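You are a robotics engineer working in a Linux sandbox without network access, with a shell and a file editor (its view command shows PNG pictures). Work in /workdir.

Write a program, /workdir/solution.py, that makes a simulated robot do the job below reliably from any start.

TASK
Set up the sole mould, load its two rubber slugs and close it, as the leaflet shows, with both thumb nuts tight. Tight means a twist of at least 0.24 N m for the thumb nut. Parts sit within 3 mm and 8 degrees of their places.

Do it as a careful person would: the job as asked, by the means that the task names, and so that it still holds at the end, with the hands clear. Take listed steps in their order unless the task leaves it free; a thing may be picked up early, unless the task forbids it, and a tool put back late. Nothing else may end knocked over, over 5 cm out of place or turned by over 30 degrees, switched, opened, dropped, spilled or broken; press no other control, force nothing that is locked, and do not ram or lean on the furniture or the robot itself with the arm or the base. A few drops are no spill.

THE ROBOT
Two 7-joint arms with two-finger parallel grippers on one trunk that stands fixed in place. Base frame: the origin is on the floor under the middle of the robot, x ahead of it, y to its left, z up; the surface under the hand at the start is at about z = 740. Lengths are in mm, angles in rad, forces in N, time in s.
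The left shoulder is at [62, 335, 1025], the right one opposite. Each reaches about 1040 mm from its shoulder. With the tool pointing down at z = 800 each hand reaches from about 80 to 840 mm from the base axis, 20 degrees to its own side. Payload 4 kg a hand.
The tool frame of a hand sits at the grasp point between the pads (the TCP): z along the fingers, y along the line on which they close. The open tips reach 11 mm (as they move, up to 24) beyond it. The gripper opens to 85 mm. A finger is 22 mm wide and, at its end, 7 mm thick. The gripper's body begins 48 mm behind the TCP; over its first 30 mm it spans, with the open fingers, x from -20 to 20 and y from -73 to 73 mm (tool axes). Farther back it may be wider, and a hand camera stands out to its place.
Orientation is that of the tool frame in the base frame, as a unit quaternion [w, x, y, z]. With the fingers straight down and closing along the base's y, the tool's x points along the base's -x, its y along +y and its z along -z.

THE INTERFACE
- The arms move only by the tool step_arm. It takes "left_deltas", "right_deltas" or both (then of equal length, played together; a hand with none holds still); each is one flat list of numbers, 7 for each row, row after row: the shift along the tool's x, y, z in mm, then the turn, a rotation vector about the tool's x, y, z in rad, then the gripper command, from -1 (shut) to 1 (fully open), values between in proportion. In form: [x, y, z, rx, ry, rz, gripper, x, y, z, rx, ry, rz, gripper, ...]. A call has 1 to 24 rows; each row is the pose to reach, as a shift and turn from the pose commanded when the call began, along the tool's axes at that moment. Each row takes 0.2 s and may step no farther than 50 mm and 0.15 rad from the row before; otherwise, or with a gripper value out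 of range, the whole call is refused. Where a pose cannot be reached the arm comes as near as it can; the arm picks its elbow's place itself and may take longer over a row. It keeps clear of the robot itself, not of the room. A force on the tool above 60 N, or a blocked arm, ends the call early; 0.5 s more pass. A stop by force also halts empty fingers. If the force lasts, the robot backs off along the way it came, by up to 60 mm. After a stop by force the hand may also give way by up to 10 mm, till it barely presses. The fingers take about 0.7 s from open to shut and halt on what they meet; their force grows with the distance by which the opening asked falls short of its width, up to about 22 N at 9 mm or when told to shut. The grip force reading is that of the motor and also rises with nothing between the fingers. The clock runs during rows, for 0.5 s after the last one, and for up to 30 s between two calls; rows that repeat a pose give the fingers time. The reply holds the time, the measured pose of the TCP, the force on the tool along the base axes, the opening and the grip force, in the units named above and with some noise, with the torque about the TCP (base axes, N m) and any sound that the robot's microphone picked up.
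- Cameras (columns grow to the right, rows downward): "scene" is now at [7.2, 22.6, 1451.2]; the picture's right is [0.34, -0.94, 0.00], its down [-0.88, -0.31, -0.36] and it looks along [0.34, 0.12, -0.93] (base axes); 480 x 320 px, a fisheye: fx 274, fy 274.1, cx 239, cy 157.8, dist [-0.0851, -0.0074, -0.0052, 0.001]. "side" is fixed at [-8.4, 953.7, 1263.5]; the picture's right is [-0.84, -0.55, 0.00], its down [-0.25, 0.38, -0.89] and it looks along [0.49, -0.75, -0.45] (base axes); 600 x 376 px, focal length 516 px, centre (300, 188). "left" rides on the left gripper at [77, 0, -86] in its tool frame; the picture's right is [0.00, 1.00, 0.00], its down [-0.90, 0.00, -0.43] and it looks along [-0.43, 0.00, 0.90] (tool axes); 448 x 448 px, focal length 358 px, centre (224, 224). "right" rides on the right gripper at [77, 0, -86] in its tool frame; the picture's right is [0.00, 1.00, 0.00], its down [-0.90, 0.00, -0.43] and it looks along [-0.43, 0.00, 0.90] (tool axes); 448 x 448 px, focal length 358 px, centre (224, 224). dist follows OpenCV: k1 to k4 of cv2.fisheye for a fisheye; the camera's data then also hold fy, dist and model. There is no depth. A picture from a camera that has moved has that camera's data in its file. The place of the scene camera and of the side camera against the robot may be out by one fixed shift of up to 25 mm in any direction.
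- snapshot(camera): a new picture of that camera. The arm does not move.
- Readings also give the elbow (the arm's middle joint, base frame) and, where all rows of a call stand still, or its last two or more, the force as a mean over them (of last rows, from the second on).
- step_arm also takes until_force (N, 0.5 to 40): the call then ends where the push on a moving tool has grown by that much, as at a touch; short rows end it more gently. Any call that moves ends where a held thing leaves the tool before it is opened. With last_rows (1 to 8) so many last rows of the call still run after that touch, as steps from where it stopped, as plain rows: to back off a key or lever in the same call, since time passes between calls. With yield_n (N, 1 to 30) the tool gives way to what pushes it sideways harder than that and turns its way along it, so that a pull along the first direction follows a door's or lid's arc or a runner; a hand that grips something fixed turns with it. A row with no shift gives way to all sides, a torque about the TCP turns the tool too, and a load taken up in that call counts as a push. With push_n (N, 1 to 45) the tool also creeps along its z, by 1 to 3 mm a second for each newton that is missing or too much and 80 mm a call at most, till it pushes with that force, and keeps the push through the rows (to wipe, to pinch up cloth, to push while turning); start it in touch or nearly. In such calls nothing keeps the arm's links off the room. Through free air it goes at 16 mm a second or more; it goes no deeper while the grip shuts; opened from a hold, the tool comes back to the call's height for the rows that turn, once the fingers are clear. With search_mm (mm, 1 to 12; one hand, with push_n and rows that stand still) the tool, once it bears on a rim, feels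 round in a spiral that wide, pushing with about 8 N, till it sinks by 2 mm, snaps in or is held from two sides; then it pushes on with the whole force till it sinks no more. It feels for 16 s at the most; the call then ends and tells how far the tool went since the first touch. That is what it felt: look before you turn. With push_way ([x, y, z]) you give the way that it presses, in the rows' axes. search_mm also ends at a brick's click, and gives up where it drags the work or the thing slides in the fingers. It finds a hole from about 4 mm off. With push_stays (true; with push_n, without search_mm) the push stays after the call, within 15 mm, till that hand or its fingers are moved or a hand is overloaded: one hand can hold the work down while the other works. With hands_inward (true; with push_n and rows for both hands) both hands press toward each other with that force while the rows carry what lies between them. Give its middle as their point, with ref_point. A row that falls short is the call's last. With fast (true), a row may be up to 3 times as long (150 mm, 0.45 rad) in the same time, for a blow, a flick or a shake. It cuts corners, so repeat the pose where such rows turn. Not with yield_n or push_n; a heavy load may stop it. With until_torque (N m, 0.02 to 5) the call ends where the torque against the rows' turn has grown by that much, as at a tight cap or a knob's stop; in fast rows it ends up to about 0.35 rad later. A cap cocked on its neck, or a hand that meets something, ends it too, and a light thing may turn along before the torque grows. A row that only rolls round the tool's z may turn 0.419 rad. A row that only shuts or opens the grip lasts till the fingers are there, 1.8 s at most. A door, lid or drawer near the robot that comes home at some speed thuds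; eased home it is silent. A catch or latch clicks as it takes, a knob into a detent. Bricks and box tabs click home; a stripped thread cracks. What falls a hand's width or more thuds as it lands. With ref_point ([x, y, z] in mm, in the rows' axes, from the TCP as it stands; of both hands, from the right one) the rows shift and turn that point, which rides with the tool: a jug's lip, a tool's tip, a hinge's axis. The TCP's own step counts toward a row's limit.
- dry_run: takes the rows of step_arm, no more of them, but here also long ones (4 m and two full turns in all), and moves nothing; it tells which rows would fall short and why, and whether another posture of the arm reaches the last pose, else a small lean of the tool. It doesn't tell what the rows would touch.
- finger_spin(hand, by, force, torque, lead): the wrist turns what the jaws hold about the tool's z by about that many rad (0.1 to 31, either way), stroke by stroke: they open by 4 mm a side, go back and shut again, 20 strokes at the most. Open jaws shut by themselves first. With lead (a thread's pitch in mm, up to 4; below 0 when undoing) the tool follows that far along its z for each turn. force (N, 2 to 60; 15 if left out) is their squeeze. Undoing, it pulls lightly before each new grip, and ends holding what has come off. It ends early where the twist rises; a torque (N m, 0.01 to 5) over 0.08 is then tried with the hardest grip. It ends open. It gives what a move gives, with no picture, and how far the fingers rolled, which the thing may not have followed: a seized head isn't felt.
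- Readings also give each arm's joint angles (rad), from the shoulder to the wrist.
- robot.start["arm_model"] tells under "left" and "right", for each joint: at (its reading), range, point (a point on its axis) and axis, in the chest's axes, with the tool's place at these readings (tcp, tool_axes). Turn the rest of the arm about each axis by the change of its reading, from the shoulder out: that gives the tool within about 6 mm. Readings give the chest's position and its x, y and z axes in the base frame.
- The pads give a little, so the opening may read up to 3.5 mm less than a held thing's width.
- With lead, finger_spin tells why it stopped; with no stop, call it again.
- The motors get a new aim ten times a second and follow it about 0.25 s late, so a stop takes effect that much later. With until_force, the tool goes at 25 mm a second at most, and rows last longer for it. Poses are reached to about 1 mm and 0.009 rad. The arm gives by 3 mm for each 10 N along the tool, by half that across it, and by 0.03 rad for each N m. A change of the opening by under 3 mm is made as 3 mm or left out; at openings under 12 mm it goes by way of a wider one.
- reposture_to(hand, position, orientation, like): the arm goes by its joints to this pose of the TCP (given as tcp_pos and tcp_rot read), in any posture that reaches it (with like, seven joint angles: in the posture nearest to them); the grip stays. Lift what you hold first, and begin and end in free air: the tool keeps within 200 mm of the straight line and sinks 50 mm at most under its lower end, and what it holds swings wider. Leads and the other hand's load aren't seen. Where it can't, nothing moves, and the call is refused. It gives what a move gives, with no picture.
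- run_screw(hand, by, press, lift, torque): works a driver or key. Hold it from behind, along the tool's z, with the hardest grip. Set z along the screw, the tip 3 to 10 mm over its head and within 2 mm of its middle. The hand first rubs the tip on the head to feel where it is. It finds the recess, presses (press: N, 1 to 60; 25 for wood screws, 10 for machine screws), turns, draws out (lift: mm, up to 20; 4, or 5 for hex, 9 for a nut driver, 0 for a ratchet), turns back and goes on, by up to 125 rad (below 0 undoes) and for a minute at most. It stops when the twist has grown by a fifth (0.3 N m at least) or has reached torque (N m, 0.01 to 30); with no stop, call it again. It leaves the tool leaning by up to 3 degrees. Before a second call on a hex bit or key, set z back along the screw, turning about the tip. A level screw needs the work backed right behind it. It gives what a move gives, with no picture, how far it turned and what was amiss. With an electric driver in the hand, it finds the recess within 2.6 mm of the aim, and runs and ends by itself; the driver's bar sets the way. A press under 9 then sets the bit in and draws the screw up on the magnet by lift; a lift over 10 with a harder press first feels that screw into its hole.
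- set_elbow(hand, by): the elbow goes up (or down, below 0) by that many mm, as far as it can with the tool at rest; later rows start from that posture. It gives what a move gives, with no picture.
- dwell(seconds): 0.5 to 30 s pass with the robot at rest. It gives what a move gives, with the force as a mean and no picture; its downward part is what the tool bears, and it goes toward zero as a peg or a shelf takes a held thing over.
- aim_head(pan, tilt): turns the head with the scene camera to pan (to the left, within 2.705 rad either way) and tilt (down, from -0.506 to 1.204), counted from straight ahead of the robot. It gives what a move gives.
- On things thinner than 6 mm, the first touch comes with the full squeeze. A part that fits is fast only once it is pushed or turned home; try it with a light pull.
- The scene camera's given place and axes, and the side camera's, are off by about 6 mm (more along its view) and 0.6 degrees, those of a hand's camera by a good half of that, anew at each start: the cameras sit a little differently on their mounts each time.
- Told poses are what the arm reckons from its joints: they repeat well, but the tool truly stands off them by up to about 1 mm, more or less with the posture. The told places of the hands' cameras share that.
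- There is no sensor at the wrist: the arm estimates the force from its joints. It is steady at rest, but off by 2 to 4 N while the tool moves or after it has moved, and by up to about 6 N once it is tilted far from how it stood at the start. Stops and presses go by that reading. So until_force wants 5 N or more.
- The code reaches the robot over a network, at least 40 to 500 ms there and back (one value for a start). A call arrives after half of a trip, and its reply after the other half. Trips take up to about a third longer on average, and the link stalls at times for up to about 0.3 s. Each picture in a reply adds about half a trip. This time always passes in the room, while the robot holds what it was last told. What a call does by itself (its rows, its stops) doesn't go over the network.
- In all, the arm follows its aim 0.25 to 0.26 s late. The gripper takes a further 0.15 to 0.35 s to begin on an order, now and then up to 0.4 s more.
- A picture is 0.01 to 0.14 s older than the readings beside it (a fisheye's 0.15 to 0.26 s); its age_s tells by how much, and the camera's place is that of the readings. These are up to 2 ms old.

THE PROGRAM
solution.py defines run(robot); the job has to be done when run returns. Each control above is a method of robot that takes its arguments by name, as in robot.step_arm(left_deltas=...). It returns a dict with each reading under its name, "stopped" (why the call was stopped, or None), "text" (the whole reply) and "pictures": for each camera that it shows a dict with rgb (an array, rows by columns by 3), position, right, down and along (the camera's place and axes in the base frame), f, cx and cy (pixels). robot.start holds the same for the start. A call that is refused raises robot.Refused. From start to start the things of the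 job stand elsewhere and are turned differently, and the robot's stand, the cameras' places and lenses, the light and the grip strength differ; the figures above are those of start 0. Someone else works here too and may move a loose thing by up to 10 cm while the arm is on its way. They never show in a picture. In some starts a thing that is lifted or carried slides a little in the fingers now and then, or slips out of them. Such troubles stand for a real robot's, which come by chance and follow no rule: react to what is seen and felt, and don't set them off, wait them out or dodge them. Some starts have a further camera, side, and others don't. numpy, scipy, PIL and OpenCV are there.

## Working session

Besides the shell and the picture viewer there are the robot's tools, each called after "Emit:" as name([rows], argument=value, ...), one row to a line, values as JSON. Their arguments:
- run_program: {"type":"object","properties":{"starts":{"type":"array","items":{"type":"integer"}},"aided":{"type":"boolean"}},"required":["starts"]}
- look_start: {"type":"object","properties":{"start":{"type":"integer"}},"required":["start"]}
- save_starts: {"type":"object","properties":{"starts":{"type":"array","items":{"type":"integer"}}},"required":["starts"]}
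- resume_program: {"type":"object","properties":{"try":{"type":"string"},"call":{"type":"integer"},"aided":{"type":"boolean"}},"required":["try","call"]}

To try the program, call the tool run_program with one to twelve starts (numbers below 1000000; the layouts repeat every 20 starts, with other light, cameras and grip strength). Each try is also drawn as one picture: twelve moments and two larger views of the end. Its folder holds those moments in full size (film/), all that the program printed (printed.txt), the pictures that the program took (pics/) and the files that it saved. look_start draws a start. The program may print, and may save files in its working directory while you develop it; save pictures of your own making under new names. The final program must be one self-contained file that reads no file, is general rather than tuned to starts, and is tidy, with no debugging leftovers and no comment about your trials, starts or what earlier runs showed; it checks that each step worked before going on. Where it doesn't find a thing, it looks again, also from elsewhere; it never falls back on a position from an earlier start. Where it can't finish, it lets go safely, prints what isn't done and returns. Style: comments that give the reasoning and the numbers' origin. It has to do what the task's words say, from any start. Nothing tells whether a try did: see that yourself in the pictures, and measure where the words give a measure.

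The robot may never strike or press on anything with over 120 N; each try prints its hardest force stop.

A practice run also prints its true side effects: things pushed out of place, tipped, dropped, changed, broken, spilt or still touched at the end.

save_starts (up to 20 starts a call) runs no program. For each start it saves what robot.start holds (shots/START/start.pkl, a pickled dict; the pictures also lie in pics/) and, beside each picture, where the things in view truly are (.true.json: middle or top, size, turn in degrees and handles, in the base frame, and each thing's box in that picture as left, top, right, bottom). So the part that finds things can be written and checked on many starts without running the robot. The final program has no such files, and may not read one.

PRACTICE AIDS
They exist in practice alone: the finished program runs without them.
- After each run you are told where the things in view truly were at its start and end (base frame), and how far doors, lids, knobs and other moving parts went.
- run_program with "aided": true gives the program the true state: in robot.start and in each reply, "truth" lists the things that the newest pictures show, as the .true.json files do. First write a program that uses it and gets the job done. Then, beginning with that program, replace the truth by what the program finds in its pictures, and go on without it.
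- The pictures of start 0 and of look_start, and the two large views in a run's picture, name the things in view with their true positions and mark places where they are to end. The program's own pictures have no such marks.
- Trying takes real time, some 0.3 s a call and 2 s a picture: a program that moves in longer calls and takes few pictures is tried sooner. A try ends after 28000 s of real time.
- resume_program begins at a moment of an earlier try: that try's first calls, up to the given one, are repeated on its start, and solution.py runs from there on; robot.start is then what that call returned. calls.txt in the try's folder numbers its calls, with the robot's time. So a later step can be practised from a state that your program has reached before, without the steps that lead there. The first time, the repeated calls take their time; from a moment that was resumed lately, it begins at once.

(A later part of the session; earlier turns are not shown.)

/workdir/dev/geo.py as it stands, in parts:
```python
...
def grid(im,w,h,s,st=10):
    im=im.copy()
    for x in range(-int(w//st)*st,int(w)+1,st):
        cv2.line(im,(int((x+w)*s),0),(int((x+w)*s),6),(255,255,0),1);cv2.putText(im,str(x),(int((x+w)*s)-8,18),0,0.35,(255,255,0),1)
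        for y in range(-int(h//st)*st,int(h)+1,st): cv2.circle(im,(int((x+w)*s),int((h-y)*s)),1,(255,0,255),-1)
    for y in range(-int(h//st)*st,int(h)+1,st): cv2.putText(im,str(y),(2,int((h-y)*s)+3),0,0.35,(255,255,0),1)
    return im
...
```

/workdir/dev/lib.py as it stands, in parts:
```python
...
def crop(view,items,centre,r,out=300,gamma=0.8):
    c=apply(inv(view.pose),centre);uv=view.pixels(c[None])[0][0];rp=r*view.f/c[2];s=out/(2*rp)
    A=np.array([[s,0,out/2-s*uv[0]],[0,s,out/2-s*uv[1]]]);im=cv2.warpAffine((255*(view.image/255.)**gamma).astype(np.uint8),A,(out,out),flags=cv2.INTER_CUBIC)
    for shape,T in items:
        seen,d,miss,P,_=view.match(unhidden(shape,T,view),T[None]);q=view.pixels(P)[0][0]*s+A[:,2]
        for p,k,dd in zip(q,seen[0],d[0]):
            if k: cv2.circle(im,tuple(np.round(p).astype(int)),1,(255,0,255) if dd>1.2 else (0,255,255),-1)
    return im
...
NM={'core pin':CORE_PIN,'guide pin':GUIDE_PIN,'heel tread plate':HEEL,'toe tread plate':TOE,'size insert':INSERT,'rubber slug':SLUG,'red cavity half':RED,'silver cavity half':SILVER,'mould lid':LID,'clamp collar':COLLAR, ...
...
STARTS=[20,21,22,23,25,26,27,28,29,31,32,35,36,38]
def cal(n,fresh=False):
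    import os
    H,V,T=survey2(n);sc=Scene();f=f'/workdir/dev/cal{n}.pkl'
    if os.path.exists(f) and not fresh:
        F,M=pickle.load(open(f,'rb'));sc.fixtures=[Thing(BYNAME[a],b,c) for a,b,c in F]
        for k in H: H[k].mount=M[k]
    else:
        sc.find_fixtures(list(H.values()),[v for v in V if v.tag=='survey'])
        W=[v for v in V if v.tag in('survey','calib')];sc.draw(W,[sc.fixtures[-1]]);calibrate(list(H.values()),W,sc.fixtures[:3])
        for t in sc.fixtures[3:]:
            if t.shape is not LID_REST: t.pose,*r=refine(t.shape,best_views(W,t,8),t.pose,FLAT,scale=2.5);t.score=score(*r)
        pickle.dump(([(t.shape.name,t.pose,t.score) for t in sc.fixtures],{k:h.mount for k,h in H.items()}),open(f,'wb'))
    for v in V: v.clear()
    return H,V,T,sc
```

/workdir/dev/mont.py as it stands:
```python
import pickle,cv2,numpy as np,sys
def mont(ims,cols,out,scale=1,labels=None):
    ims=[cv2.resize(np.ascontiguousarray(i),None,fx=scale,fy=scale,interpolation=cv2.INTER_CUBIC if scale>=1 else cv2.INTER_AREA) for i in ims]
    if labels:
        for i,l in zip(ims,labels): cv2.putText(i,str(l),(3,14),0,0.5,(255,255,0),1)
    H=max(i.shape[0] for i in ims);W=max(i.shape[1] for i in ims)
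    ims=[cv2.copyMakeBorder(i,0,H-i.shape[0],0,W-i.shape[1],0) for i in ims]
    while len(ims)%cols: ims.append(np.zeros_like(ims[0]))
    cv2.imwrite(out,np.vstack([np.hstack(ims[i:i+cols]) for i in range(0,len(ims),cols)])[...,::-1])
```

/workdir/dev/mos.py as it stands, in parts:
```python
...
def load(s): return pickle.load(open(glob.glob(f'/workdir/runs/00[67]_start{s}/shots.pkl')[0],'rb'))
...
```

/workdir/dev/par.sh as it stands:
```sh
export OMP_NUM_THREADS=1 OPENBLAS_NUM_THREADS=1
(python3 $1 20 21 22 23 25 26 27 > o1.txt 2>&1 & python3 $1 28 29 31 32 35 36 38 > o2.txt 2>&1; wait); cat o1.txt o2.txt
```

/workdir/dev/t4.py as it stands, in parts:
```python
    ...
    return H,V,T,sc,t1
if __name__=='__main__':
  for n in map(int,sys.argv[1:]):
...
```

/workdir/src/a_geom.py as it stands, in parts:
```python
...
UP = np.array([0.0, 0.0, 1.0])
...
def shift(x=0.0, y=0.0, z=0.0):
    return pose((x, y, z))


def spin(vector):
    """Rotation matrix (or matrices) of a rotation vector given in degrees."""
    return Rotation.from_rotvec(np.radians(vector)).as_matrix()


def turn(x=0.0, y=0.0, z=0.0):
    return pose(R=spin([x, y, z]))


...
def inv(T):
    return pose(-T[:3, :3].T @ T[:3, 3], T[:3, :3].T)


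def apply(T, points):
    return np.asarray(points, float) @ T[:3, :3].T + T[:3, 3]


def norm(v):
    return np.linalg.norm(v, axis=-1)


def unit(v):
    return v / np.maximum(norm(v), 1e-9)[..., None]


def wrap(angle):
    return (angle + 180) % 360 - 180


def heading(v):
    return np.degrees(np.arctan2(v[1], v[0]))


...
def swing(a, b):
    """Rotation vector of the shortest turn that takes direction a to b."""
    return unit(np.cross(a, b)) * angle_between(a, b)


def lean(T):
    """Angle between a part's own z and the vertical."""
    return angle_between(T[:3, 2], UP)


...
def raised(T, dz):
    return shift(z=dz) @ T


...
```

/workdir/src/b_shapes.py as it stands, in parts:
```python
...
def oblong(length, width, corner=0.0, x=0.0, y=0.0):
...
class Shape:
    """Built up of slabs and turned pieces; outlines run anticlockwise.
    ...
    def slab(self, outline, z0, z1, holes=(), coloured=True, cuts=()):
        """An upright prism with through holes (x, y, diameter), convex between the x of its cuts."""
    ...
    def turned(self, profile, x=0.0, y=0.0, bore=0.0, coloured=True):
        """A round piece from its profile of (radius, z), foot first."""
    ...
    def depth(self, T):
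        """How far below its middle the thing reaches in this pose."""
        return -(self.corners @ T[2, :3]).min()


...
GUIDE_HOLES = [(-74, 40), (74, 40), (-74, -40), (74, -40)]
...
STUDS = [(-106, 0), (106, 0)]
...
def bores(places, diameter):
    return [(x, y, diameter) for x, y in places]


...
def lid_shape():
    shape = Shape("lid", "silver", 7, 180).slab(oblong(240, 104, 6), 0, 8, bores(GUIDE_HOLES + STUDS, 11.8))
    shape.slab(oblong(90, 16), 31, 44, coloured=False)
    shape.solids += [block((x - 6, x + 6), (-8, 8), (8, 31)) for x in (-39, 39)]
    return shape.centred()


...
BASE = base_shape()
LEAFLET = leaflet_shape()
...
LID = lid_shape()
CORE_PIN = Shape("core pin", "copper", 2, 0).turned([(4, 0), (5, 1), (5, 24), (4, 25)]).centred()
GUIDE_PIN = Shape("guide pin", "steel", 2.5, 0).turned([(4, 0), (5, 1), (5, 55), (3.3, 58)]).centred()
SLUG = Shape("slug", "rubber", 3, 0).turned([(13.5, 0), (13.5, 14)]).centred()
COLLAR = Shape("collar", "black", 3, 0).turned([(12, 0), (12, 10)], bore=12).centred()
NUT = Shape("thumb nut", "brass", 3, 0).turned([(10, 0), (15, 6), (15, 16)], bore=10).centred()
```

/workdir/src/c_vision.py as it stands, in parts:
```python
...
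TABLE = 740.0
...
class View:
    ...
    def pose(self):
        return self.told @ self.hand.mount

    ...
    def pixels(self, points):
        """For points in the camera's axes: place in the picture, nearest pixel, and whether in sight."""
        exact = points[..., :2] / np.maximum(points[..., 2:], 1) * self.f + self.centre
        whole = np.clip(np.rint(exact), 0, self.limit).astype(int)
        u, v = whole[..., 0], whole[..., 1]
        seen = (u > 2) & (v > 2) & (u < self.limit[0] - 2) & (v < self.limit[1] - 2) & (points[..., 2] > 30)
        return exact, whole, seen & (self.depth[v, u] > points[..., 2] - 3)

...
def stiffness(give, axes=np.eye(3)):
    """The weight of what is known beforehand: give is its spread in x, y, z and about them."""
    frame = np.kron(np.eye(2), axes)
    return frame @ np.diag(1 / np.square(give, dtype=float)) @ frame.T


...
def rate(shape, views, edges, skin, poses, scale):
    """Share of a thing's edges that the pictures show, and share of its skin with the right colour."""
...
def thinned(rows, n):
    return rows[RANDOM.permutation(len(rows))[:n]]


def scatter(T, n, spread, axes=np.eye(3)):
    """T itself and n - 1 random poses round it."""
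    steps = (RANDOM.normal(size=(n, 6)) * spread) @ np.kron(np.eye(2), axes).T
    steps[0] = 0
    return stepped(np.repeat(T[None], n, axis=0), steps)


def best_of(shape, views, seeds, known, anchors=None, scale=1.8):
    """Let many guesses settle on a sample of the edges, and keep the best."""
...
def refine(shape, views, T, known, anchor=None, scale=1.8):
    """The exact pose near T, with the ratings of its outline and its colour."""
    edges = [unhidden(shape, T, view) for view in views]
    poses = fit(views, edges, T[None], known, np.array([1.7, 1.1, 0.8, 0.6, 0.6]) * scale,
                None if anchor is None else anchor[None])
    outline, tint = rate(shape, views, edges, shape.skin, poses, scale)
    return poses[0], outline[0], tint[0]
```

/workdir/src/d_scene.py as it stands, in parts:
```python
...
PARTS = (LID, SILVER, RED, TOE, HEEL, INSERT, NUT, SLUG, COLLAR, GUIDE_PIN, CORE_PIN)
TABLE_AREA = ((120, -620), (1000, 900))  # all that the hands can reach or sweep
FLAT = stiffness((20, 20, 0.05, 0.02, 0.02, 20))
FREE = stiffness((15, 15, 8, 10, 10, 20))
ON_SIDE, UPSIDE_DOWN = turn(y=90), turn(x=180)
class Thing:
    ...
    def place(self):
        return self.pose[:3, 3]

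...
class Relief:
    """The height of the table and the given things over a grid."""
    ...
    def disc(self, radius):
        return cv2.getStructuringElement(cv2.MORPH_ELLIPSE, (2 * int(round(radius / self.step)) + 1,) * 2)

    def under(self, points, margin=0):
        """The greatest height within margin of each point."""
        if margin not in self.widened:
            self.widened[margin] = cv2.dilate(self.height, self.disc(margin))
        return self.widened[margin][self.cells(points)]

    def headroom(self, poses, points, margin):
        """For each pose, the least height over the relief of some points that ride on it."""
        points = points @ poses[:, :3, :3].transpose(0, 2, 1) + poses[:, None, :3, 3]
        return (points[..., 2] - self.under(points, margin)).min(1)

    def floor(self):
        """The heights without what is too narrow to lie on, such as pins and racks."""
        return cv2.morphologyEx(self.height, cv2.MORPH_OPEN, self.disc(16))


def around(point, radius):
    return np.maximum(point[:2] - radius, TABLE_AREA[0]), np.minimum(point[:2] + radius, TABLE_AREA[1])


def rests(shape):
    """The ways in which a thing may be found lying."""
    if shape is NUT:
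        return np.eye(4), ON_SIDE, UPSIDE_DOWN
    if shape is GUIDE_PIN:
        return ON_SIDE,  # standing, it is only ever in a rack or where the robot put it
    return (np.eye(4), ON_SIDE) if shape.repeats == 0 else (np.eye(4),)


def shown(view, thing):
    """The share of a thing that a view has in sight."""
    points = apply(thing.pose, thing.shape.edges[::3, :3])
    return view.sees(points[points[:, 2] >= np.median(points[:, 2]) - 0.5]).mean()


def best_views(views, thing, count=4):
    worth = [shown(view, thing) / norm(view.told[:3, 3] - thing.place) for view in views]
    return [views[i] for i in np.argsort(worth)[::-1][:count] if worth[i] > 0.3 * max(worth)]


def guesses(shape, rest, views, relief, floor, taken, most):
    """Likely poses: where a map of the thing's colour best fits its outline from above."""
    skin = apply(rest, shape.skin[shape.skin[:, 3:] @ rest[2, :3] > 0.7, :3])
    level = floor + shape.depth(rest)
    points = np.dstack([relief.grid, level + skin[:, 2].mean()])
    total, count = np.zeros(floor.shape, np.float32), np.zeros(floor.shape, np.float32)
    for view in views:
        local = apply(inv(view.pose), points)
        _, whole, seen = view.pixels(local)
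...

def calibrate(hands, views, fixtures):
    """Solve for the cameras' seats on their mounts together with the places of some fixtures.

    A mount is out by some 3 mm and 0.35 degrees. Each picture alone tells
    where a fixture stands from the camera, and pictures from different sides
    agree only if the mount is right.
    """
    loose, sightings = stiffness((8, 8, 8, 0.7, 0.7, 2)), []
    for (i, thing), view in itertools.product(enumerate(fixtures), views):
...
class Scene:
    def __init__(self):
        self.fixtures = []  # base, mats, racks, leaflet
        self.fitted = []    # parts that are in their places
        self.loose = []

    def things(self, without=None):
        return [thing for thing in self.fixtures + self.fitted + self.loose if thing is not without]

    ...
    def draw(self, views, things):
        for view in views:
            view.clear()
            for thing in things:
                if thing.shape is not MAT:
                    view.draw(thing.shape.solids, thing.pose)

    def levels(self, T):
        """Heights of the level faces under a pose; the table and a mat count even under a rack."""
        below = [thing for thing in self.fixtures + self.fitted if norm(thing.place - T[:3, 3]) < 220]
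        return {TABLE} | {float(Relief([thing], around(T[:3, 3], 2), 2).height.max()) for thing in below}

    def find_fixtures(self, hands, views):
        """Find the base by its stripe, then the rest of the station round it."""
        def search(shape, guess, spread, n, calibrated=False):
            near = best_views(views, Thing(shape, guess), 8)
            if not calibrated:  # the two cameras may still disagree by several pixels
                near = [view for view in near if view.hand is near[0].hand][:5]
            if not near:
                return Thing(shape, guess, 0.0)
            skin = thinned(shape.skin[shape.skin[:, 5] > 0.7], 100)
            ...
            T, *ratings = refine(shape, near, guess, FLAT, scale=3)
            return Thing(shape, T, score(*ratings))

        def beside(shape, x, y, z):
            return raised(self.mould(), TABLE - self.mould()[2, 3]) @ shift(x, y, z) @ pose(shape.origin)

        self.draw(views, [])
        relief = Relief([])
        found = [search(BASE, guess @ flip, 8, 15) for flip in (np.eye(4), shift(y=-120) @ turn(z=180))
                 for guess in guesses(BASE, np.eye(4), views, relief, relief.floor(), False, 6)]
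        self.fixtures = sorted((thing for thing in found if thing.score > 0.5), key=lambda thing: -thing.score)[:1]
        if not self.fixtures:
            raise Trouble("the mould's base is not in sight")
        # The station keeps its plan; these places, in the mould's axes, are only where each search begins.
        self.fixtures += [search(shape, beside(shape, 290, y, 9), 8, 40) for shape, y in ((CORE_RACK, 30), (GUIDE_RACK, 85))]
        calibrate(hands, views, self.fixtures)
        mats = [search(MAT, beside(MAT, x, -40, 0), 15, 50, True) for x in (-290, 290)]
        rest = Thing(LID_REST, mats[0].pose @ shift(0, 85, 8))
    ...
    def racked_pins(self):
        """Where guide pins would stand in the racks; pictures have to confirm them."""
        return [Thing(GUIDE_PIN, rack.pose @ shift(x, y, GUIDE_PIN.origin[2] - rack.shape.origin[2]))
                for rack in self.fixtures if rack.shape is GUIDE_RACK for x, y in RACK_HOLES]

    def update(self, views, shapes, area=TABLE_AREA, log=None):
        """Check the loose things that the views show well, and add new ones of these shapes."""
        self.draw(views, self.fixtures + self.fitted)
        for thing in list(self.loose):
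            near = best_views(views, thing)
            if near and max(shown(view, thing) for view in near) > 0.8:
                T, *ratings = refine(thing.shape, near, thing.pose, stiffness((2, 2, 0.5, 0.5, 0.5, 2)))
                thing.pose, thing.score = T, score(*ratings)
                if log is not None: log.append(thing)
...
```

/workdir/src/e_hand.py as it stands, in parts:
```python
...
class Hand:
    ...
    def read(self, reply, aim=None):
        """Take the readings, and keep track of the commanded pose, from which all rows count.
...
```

View /workdir/dev/o.png

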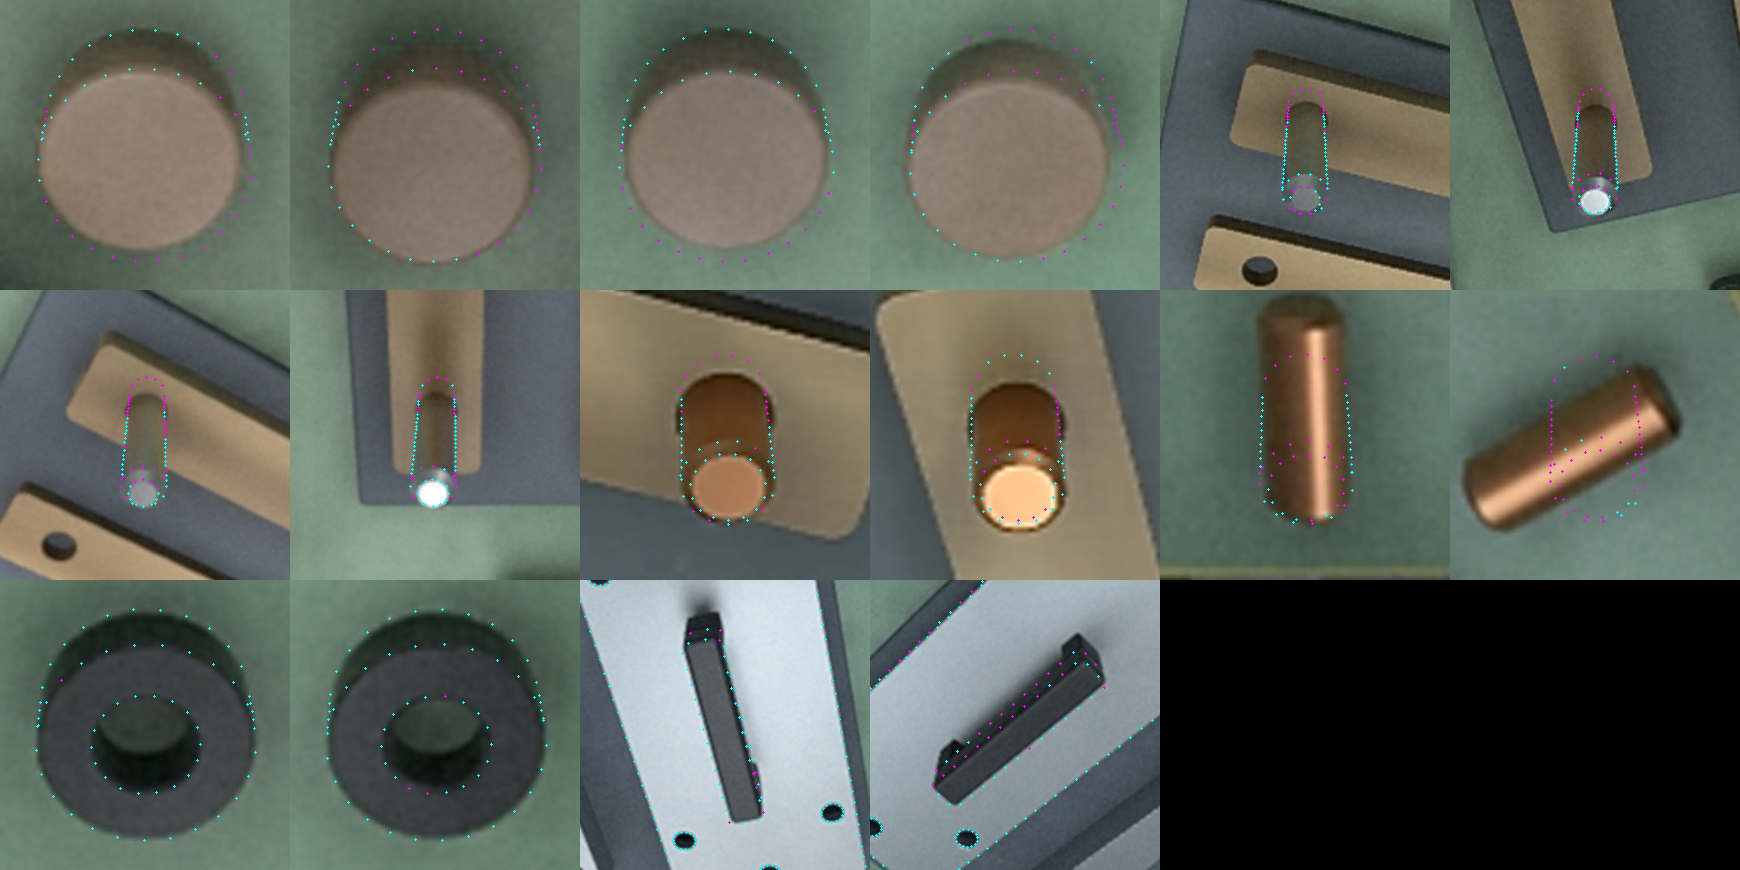

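```bash
cd /workdir/dev; cat > t14.py <<'EOF'
exec(open('lid_shape' and 'lib.py').read())
def mk(th,top,bot,w,L,d):
    s=Shape("lid","silver",7,180).slab(oblong(240,104,6),0,th,bores(GUIDE_HOLES+STUDS,d));s.slab(oblong(L,w),bot,top,coloured=False);s.origin=np.zeros(3);return s
O=[]
for n in (28,36):
    H,V,T,sc=cal(n);vs=[v for v in V if v.tag=='close mould lid'];t=[t for t in T if 'lid' in t['name']][0]
    O.append((vs,pose(t['centre'])@turn(z=t['yaw'])@shift(z=-22)))
K=stiffness((3,3,3,.1,.1,3))
def f(p):
    r=[refine(mk(*p),vs,P@shift(z=8-p[0]),K,scale=1.3) for vs,P in O];return np.mean([x[1] for x in r]),[x[0][2,3].round(1) for x in r]
p=[8,43,31,16,90,11.8]
for it in range(2):
    for k,r in enumerate((np.arange(6,11,.5),np.arange(39,46,.5),np.arange(26,37,1.),np.arange(13,18,.5),np.arange(86,96,1.),np.arange(11,13,.2))):
        s=[f(p[:k]+[a]+p[k+1:])[0] for a in r];p[k]=float(r[np.argmax(s)])
print(p,f(p))
def mkn(r0,z1,r1,z2,b,cone):
    s=Shape("n","brass",3,0)
    s.turned([(r0,0),(r0,z1)],coloured=False);s.turned([(r1,z1),(r1,z2)],bore=b);s.origin=np.zeros(3);return s
ims=[]
for n in STARTS:
    H,V,T,sc=cal(n)
    for t in T:
        if 'nut' in t['name']:
            P=pose(t['centre']);vs=[v for v in V if shown(v,Thing(NUT,P))>.9];vs.sort(key=lambda v:norm(v.pose[:3,3]-P[:3,3]))
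            ims+=[crop(v,[] if t['tilt'] else [(NUT,P)],P[:3,3],24,280) for v in vs[:2]];print(n,t['centre'],t['tilt'],t['size'])
S=pickle.load(open('/workdir/runs/009_start0/shots.pkl','rb'))
ims+=[cv2.resize(x[2]['rgb'][230:448,115:333],(280,280),interpolation=cv2.INTER_CUBIC) for x in S if x[0] in('nut above','nut lifted','nut hover','nut on','end')]
mont(ims[-18:],6,'o.png')
EOF
python3 t14.py
```

```text
[9.0, 42.5, 33.0, 15.5, 92.0, 11.599999999999998] (np.float64(0.838601268003557), [np.float64(755.0), np.float64(754.6)])
22 [261.0, -263.0, 748.0] 0 [32.0, 32.0, 16.0]
26 [511.0, 122.0, 753.0] 45 [32.0, 32.0, 16.0]
```

View /workdir/dev/o.png

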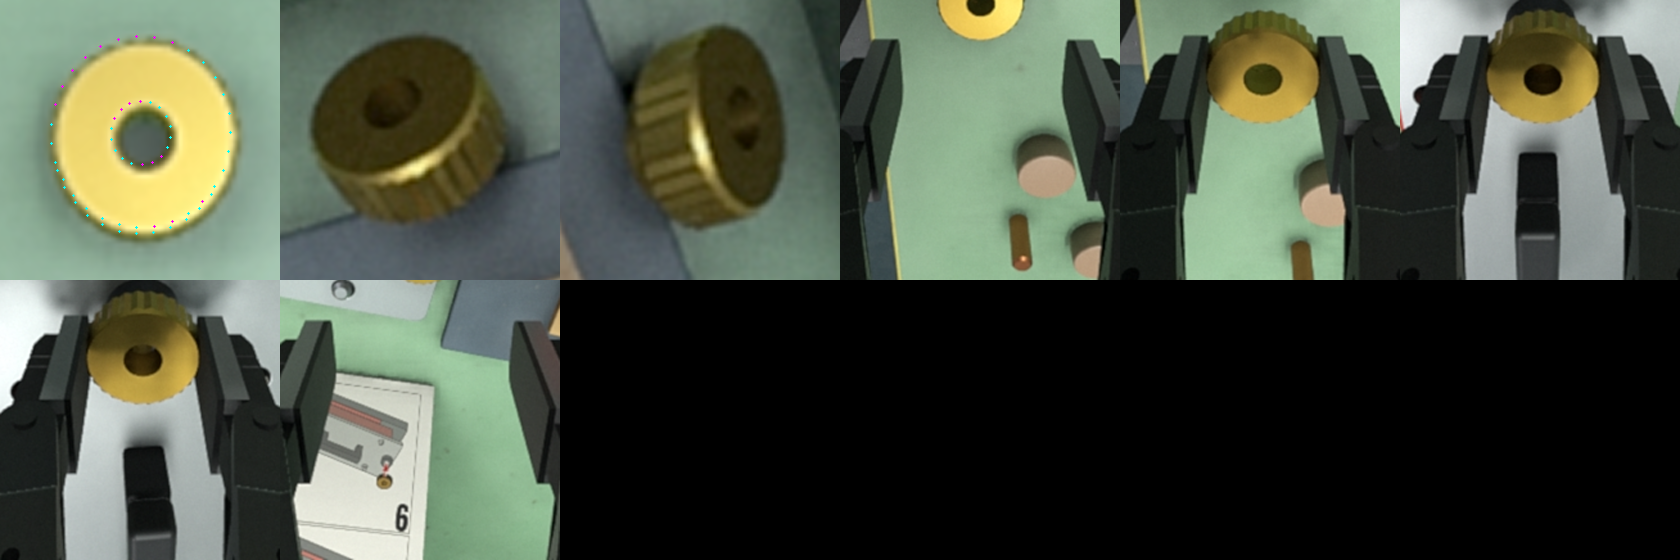

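```bash
cd /workdir/dev; python3 - <<'EOF'
exec(open('lib.py').read())
S={};tl=[]
for n in range(20):
    D=pickle.load(open(glob.glob(f'/workdir/runs/00[67]_start{n}/shots.pkl')[0],'rb'));T={}
    for x in D:
        for t in x[5] or []: T[(t['name'],tuple(t['centre']))]=t
    for t in T.values():
        S.setdefault(t['name'],set()).add(tuple(t['size']))
        if t['tilt']: tl.append((n,t['name'][:7],t['tilt']))
print(S);print(tl);print(t)
EOF
```

```text
{'guide pin': {(10.0, 10.0, 58.0)}, 'core pin': {(10.0, 10.0, 25.0)}, 'heel tread plate': {(65.0, 50.0, 10.0)}, 'size insert': {(24.0, 56.0, 10.0)}, 'toe tread plate': {(65.0, 59.0, 10.0)}, 'rubber slug': {(27.0, 27.0, 14.0)}, 'red cavity half': {(184.0, 52.0, 26.0)}, 'silver cavity half': {(184.0, 52.0, 26.0)}, 'mould lid': {(240.0, 104.0, 44.0)}, 'clamp collar': {(24.0, 24.0, 10.0)}, 'thumb nut': {(32.0, 32.0, 16.0)}}
[(2, 'mould l', 6), (3, 'mould l', 6), (6, 'mould l', 12), (7, 'red cav', 17), (7, 'mould l', 6), (9, 'core pi', 90), (9, 'mould l', 6), (9, 'clamp c', 34), (10, 'clamp c', 23), (11, 'red cav', 5), (11, 'mould l', 9), (12, 'mould l', 11), (13, 'red cav', 20), (14, 'mould l', 7), (15, 'core pi', 90), (15, 'mould l', 6), (16, 'clamp c', 39), (17, 'mould l', 6), (18, 'rubber ', 81)]
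{'name': 'mould lid', 'centre': [552.0, 515.0, 778.0], 'size': [240.0, 104.0, 44.0], 'yaw': -85.0, 'tilt': 0, 'foot_top_z': [756.0, 800.0]}
```

```bash
cd /workdir; python3 - <<'EOF'
p='/workdir/src/b_shapes.py';s=open(p).read()
s=s.replace("shape.slab(oblong(90, 16), 31, 44, coloured=False)","shape.slab(oblong(92, 15.5), 32, 42.5, coloured=False)").replace("(-8, 8), (8, 31)) for x in (-39, 39)]","(-8, 8), (8, 44)) for x in (-40, 40)]")
s=s.replace("[(4, 0), (5, 1), (5, 24), (4, 25)]","[(4, 0), (5, 1), (5, 23.6), (4, 24.6)]").replace("[(13.5, 0), (13.5, 14)]","[(12.7, 0), (12.7, 14)]").replace("[(12, 0), (12, 10)]","[(11.8, 0), (11.8, 10)]")
s=s.replace("[(10, 0), (15, 6), (15, 16)]","[(10, 0), (15.4, 4.5), (15.4, 16)]")
open(p,'w').write(s)
p='/workdir/src/d_scene.py';s=open(p).read()
a=s.index('def rests(shape)');b=s.index('def shown(')
s=s[:a]+'''def rests(shape):
    """The ways in which a thing may be found lying."""
    if shape is NUT:
        return np.eye(4), ON_SIDE, UPSIDE_DOWN
    return (np.eye(4), ON_SIDE) if shape.repeats == 0 else (np.eye(4),)


'''+s[b:]
a=s.index('def guesses(');b=s.index('def calibrate(')
s=s[:a]+'''def colour_map(colour, views, points):
    """How well a grid of points shows a colour; near views count most."""
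    total, count = np.zeros((2, *points.shape[:2]), np.float32)
    for view in views:
        local = apply(inv(view.pose), points)
        _, whole, seen = view.pixels(local)
        weight = seen * (250 / np.maximum(norm(local), 100)) ** 2
        total += weight * view.colour(colour)[whole[..., 1], whole[..., 0]]
        count += weight
    return total / np.maximum(count, 0.3)


def guesses(shape, rest, views, relief, free):
    """Likely poses on the free cells of a relief: where a map of the thing's colour fits its plan.

    Polished steel has no colour of its own and is sought by its edges instead.
    """
    skin = apply(rest, shape.skin[shape.skin[:, 3:] @ rest[2, :3] > 0.7, :3])
    level = relief.floor() + shape.depth(rest)
    period = shape.repeats if abs(rest[2, 2]) > 0.5 else 180
    reach = norm(skin[:, :2]).max()
    yaws = np.arange(0, max(period, 1), np.clip(400 / reach, 4, 30))
    maps = np.zeros((len(yaws), *level.shape), np.float32)
    if shape.colour == "steel":
        edges = [thinned(shape.edges[shape.edges[:, 12] > 0], 16)] * len(views)
        poses = np.tile(np.eye(4), (free.sum(), 1, 1))
        poses[:, :3, 3] = np.c_[relief.grid[free], level[free]]
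        for one, yaw in zip(maps, yaws):
            poses[:, :3, :3] = (turn(z=yaw) @ rest)[:3, :3]
            one[free] = rate(shape, views, edges, shape.skin[:0], poses, 5)[0]
    else:
        colour = free * colour_map(shape.colour, views, np.dstack([relief.grid, level + skin[:, 2].mean()]))
        half = int(reach / relief.step) + 4
        for one, yaw in zip(maps, yaws):
            inside = np.zeros((2 * half + 1,) * 2, np.float32)
            inside[tuple((np.rint(apply(turn(z=yaw), skin)[:, :2] / relief.step).astype(int) + half).T)] = 1
            inside = cv2.morphologyEx(inside, cv2.MORPH_CLOSE, relief.disc(shape.step * 0.6))
            beside = cv2.dilate(inside, relief.disc(10)) - cv2.dilate(inside, relief.disc(4))
            one[:] = cv2.filter2D(colour, -1, inside / inside.sum() - 0.7 * beside / beside.sum())
    best = maps.max(0)
    peaks = np.argwhere((best == cv2.dilate(best, relief.disc(np.clip(reach / 2, 6, 20)))) & (best > 0.12))
    peaks = sorted(map(tuple, peaks), key=lambda cell: -best[cell])[:4 if shape.repeats else 10]
    return [shift(*relief.grid[cell], level[cell]) @ turn(z=yaws[maps[:, cell[0], cell[1]].argmax()]) @ rest
            for cell in peaks]


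def score(outline, tint):
    return outline * min(1.0, 0.25 + 1.5 * tint)


def levelled(T):
    """The nearest pose with the thing's own z upright, upside down or level."""
    axis = T[:3, 2]
    aim = UP * np.sign(axis[2]) if abs(axis[2]) > 0.64 else unit(axis * (1, 1, 0))
    return pose(T[:3, 3], spin(swing(axis, aim)) @ T[:3, :3])


def settle(shape, views, guess, others):
    """Search round a rough pose for a thing that rests on the table or on the others.

    Height and lean show poorly in a picture, but a thing must have support:
    it lies flat on one of the levels under it or leans across a step.
    """
    ground = Relief(others, around(guess[:3, 3], shape.radius + 45), 1.5)
    points = np.vstack([shape.edges[:, :3], shape.skin[:, :3]])
    flat, n, slack = levelled(guess), 24 if shape.repeats == 0 else 80, 2 + shape.radius / 15
    near = norm(ground.grid - guess[:2, 3]) < shape.radius + 4
    found = []

    def seeds_round(T, count, tilt):
        seeds = scatter(T, count, (slack, slack, 0, tilt, tilt, 6))
        if shape.repeats == 360 or (abs(flat[2, 2]) < 0.5 and shape in (GUIDE_PIN, NUT)):
            seeds[1::2, :3, :3] = spin([0, 0, 180]) @ seeds[1::2, :3, :3]
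        return seeds

    levels, cells = np.unique(np.r_[ground.floor()[near], ground.height[near]].round(1), return_counts=True)
    for level in levels[cells > 0.08 * cells.sum()]:
        seeds = seeds_round(raised(flat, level + shape.depth(flat) - flat[2, 3]), n, 0)
        T, *ratings = refine(shape, views, best_of(shape, views, seeds, FLAT), FLAT)
        # A standing pin may be in a hole; all else needs its middle over the level and nothing higher under it.
        in_hole = shape in (CORE_PIN, GUIDE_PIN) and abs(T[2, 2]) > 0.5
        sunk = 0 if in_hole else np.percentile(ground.under(apply(T, points)), 85) - level
        fault = max(sunk, level - ground.under(T[:3, 3], int(shape.radius / 4) + 1))
        found.append(Thing(shape, T, score(*ratings) + 0.04 - 0.02 * max(fault, 0)))
    if np.ptp(ground.height[near]) > 2:
        seeds = np.r_[guess[None], seeds_round(flat, 4 * n, 6 if shape.radius > 60 else 22)]
        seeds[:, 2, 3] -= ground.headroom(seeds, points, 0)
        T, *ratings = refine(shape, views, best_of(shape, views, seeds, FREE), FREE)
        afloat, sunk = ground.headroom(T[None], points, 2)[0], -ground.headroom(T[None], 0.85 * points, 0)[0]
        found.append(Thing(shape, T, score(*ratings) - 0.02 * max(afloat - 1, sunk - 1, 0)))
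    return max(found, key=lambda thing: thing.score)


'''+s[b:]
s=s.replace("FREE = stiffness((15, 15, 8, 10, 10, 20))","FREE = stiffness((15, 15, 3, 10, 10, 20))")
a=s.index('    def levels(');b=s.index('    def find_fixtures')
s=s[:a]+'''    def on_table(self, points, margin=0):
        return (points[..., :2] @ self.rim[:, :2].T + self.rim[:, 2] < -margin).all(-1)

'''+s[b:]
s=s.replace('''        found = [search(BASE, guess @ flip, 8, 15) for flip in (np.eye(4), shift(y=-120) @ turn(z=180))
                 for guess in guesses(BASE, np.eye(4), views, relief, relief.floor(), False, 6)]''','''        green = colour_map("table", views, np.dstack([relief.grid, relief.height])) > 0.5
        green = cv2.morphologyEx(green.astype(np.uint8), cv2.MORPH_OPEN, relief.disc(12)) > 0
        self.rim = ConvexHull(relief.grid[green]).equations
        found = [search(BASE, guess @ flip, 8, 15) for flip in (np.eye(4), shift(y=-120) @ turn(z=180))
                 for guess in guesses(BASE, np.eye(4), views, relief, ~green)]''')
s=s.replace('''        self.loose = []

''','''        self.loose = []
        self.rim = None     # the table's edges, as lines with outward normals

''',1)
a=s.index('    def update(')
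s=s[:a]+'''    def discover(self, views, shapes, area=TABLE_AREA, log=None):
        """Add the things of these shapes that the views show in an area."""
        self.draw(views, self.things())
        # Parts of like colour and size compete for the same patch; large ones go first.
        for (colour, _), alike in itertools.groupby(shapes, lambda shape: (shape.colour, shape.repeats == 0)):
            relief = Relief(self.things(), area)
            taken = [thing for thing in self.things() if thing.shape.colour == colour or thing.shape is LEAFLET]
            free = (Relief(taken, area).under(relief.grid, 4) == TABLE) & self.on_table(relief.grid)
            found = []
            for shape in alike:
                for rest in rests(shape):
                    for guess in guesses(shape, rest, views, relief, free):
                        near = best_views(views, Thing(shape, guess))
                        if near:
                            found.append(settle(shape, near, guess, self.things()))
            for thing in sorted(found, key=lambda thing: -thing.score):
                if self.on_table(thing.place, 5) and not any(map(thing.overlaps, self.loose)):
                    if log is not None: log.append(thing)
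                    if thing.score > 0.5:
                        self.loose.append(thing)
                        for view in views:
                            view.draw(thing.shape.solids, thing.pose)
'''
open(p,'w').write(s)
EOF
cd dev; python3 - <<'EOF'
s=open('lib.py').read()
s=s.replace("F,M=pickle.load(open(f,'rb'));","F,M,sc.rim=pickle.load(open(f,'rb'));").replace("{k:h.mount for k,h in H.items()}),open(f,'wb'))","{k:h.mount for k,h in H.items()},sc.rim),open(f,'wb'))")
open('lib.py','w').write(s)
EOF
rm cal*.pkl; cat > t10.py <<'EOF'
exec(open('lib.py').read())
def report(n,sc,T,log):
    out=[];used=set()
    for t in T:
        sh=NM[t['name']]
        if sh is GUIDE_PIN: continue
        c=[x for x in log if x.shape is sh and norm(x.place-t['centre'])<20]
        if not c: out.append(f"MISS {sh.name}{np.round(t['centre'])}");continue
        x=max(c,key=lambda x:x.score);used|={id(y) for y in c};d=x.place-t['centre'];tl=lean(x.pose);tl=min(tl,180-tl)
        dy=wrap(heading(x.pose[:3,0])-t['yaw']) if sh.repeats else 0
        if sh is LID: dy=wrap(2*dy)/2
        if x.score<0.55 or norm(d)>3 or abs(tl-t['tilt'])>6 or abs(dy)>3: out.append(f"{sh.name[:6]} s{x.score:.2f} d{d.round(0)} t{tl:.0f}/{t['tilt']} y{dy:.0f}")
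    for sh in (NUT,COLLAR):
        c=[x for x in sc.loose if x.shape is sh]
        if len(c)!=2 or min(x.score for x in c)<.65 or max(lean(x.pose) for x in c)>5: out.append(sh.name[-3:]+' '+','.join(f"{x.score:.2f}t{lean(x.pose):.0f}" for x in c))
    out+=[f"FALSE {x.shape.name[:6]}{x.place.round(0)} {x.score:.2f}" for x in log if id(x) not in used and x.shape not in(NUT,COLLAR) and x.score>0.5]
    return ' | '.join(out)
if __name__=='__main__':
  for n in map(int,sys.argv[1:]):
    H,V,T,sc=cal(n);V=[v for v in V if v.tag in('survey','calib')];log=[];t=time.time();sc.loose=sc.racked_pins();sc.discover(V,[s for s in PARTS if s is not GUIDE_PIN],log=log)
    print(n,f'{time.time()-t:.0f}s',report(n,sc,T,log)[:420],flush=True)
    pickle.dump([(t.shape.name,t.pose,t.score) for t in sc.loose],open(f'loose{n}.pkl','wb'))
EOF
time sh par.sh t10.py
```

```text
20 20s lar 0.84t0,0.83t0,0.81t90,0.71t90,0.53t82
21 20s 
22 20s 
23 21s 
25 22s slug s0.87 d[ 0.  0. -2.] t8/0 y0 | nut 0.82t0,0.73t12
26 22s red ha s0.86 d[-1.  0.  1.] t7/0 y0 | nut 0.88t0,0.75t48 | lar 0.84t0,0.83t0,0.53t85
27 22s lar 0.94t0,0.68t0,0.54t70
28 22s 
29 23s collar s0.44 d[ 0. -0. -2.] t33/34 y0 | lar 0.86t0
31 21s lar 0.77t0
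32 21s red ha s0.77 d[2. 0. 2.] t6/0 y-0 | lar 0.79t0,0.59t0
35 20s lar 0.81t0,0.79t0,0.54t70
36 19s lar 0.90t0,0.73t90,0.54t36
38 19s silver s0.72 d[ 3. -1.  0.] t4/0 y-0 | lar 0.87t0,0.85t0,0.74t90
real	3m22.099s
user	6m36.333s
sys	0m2.097s
```

```bash
cd /workdir && wc -l src/*.py dev/*.py && cat dev/mk.sh
```

```text
   106 src/a_geom.py
   239 src/b_shapes.py
   289 src/c_vision.py
   315 src/d_scene.py
   209 src/e_hand.py
    47 dev/arm1.py
    32 dev/base0.py
    45 dev/col.py
    20 dev/e1.py
    23 dev/e2.py
    22 dev/e3.py
    19 dev/e4.py
    32 dev/e5.py
    31 dev/e6.py
    39 dev/e7.py
    27 dev/ed.py
     4 dev/g1.py
    25 dev/g2.py
     7 dev/g3.py
    50 dev/g4.py
    43 dev/geo.py
    56 dev/lib.py
     9 dev/mont.py
    17 dev/mos.py
     9 dev/t1.py
    22 dev/t10.py
     4 dev/t11.py
    25 dev/t12.py
     9 dev/t13.py
    28 dev/t14.py
     6 dev/t2.py
    15 dev/t3.py
     9 dev/t4.py
     9 dev/t5.py
    11 dev/t6.py
    22 dev/t7.py
    17 dev/t8.py
     6 dev/t9.py
     5 dev/v1.py
    17 dev/v2.py
     4 dev/v3.py
    26 dev/v4.py
     7 dev/v5.py
    25 dev/v6.py
  1982 total
cd /workdir; cat src/*.py "$@" > solution.py; python3 -c "import ast;ast.parse(open('/workdir/solution.py').read())"
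```

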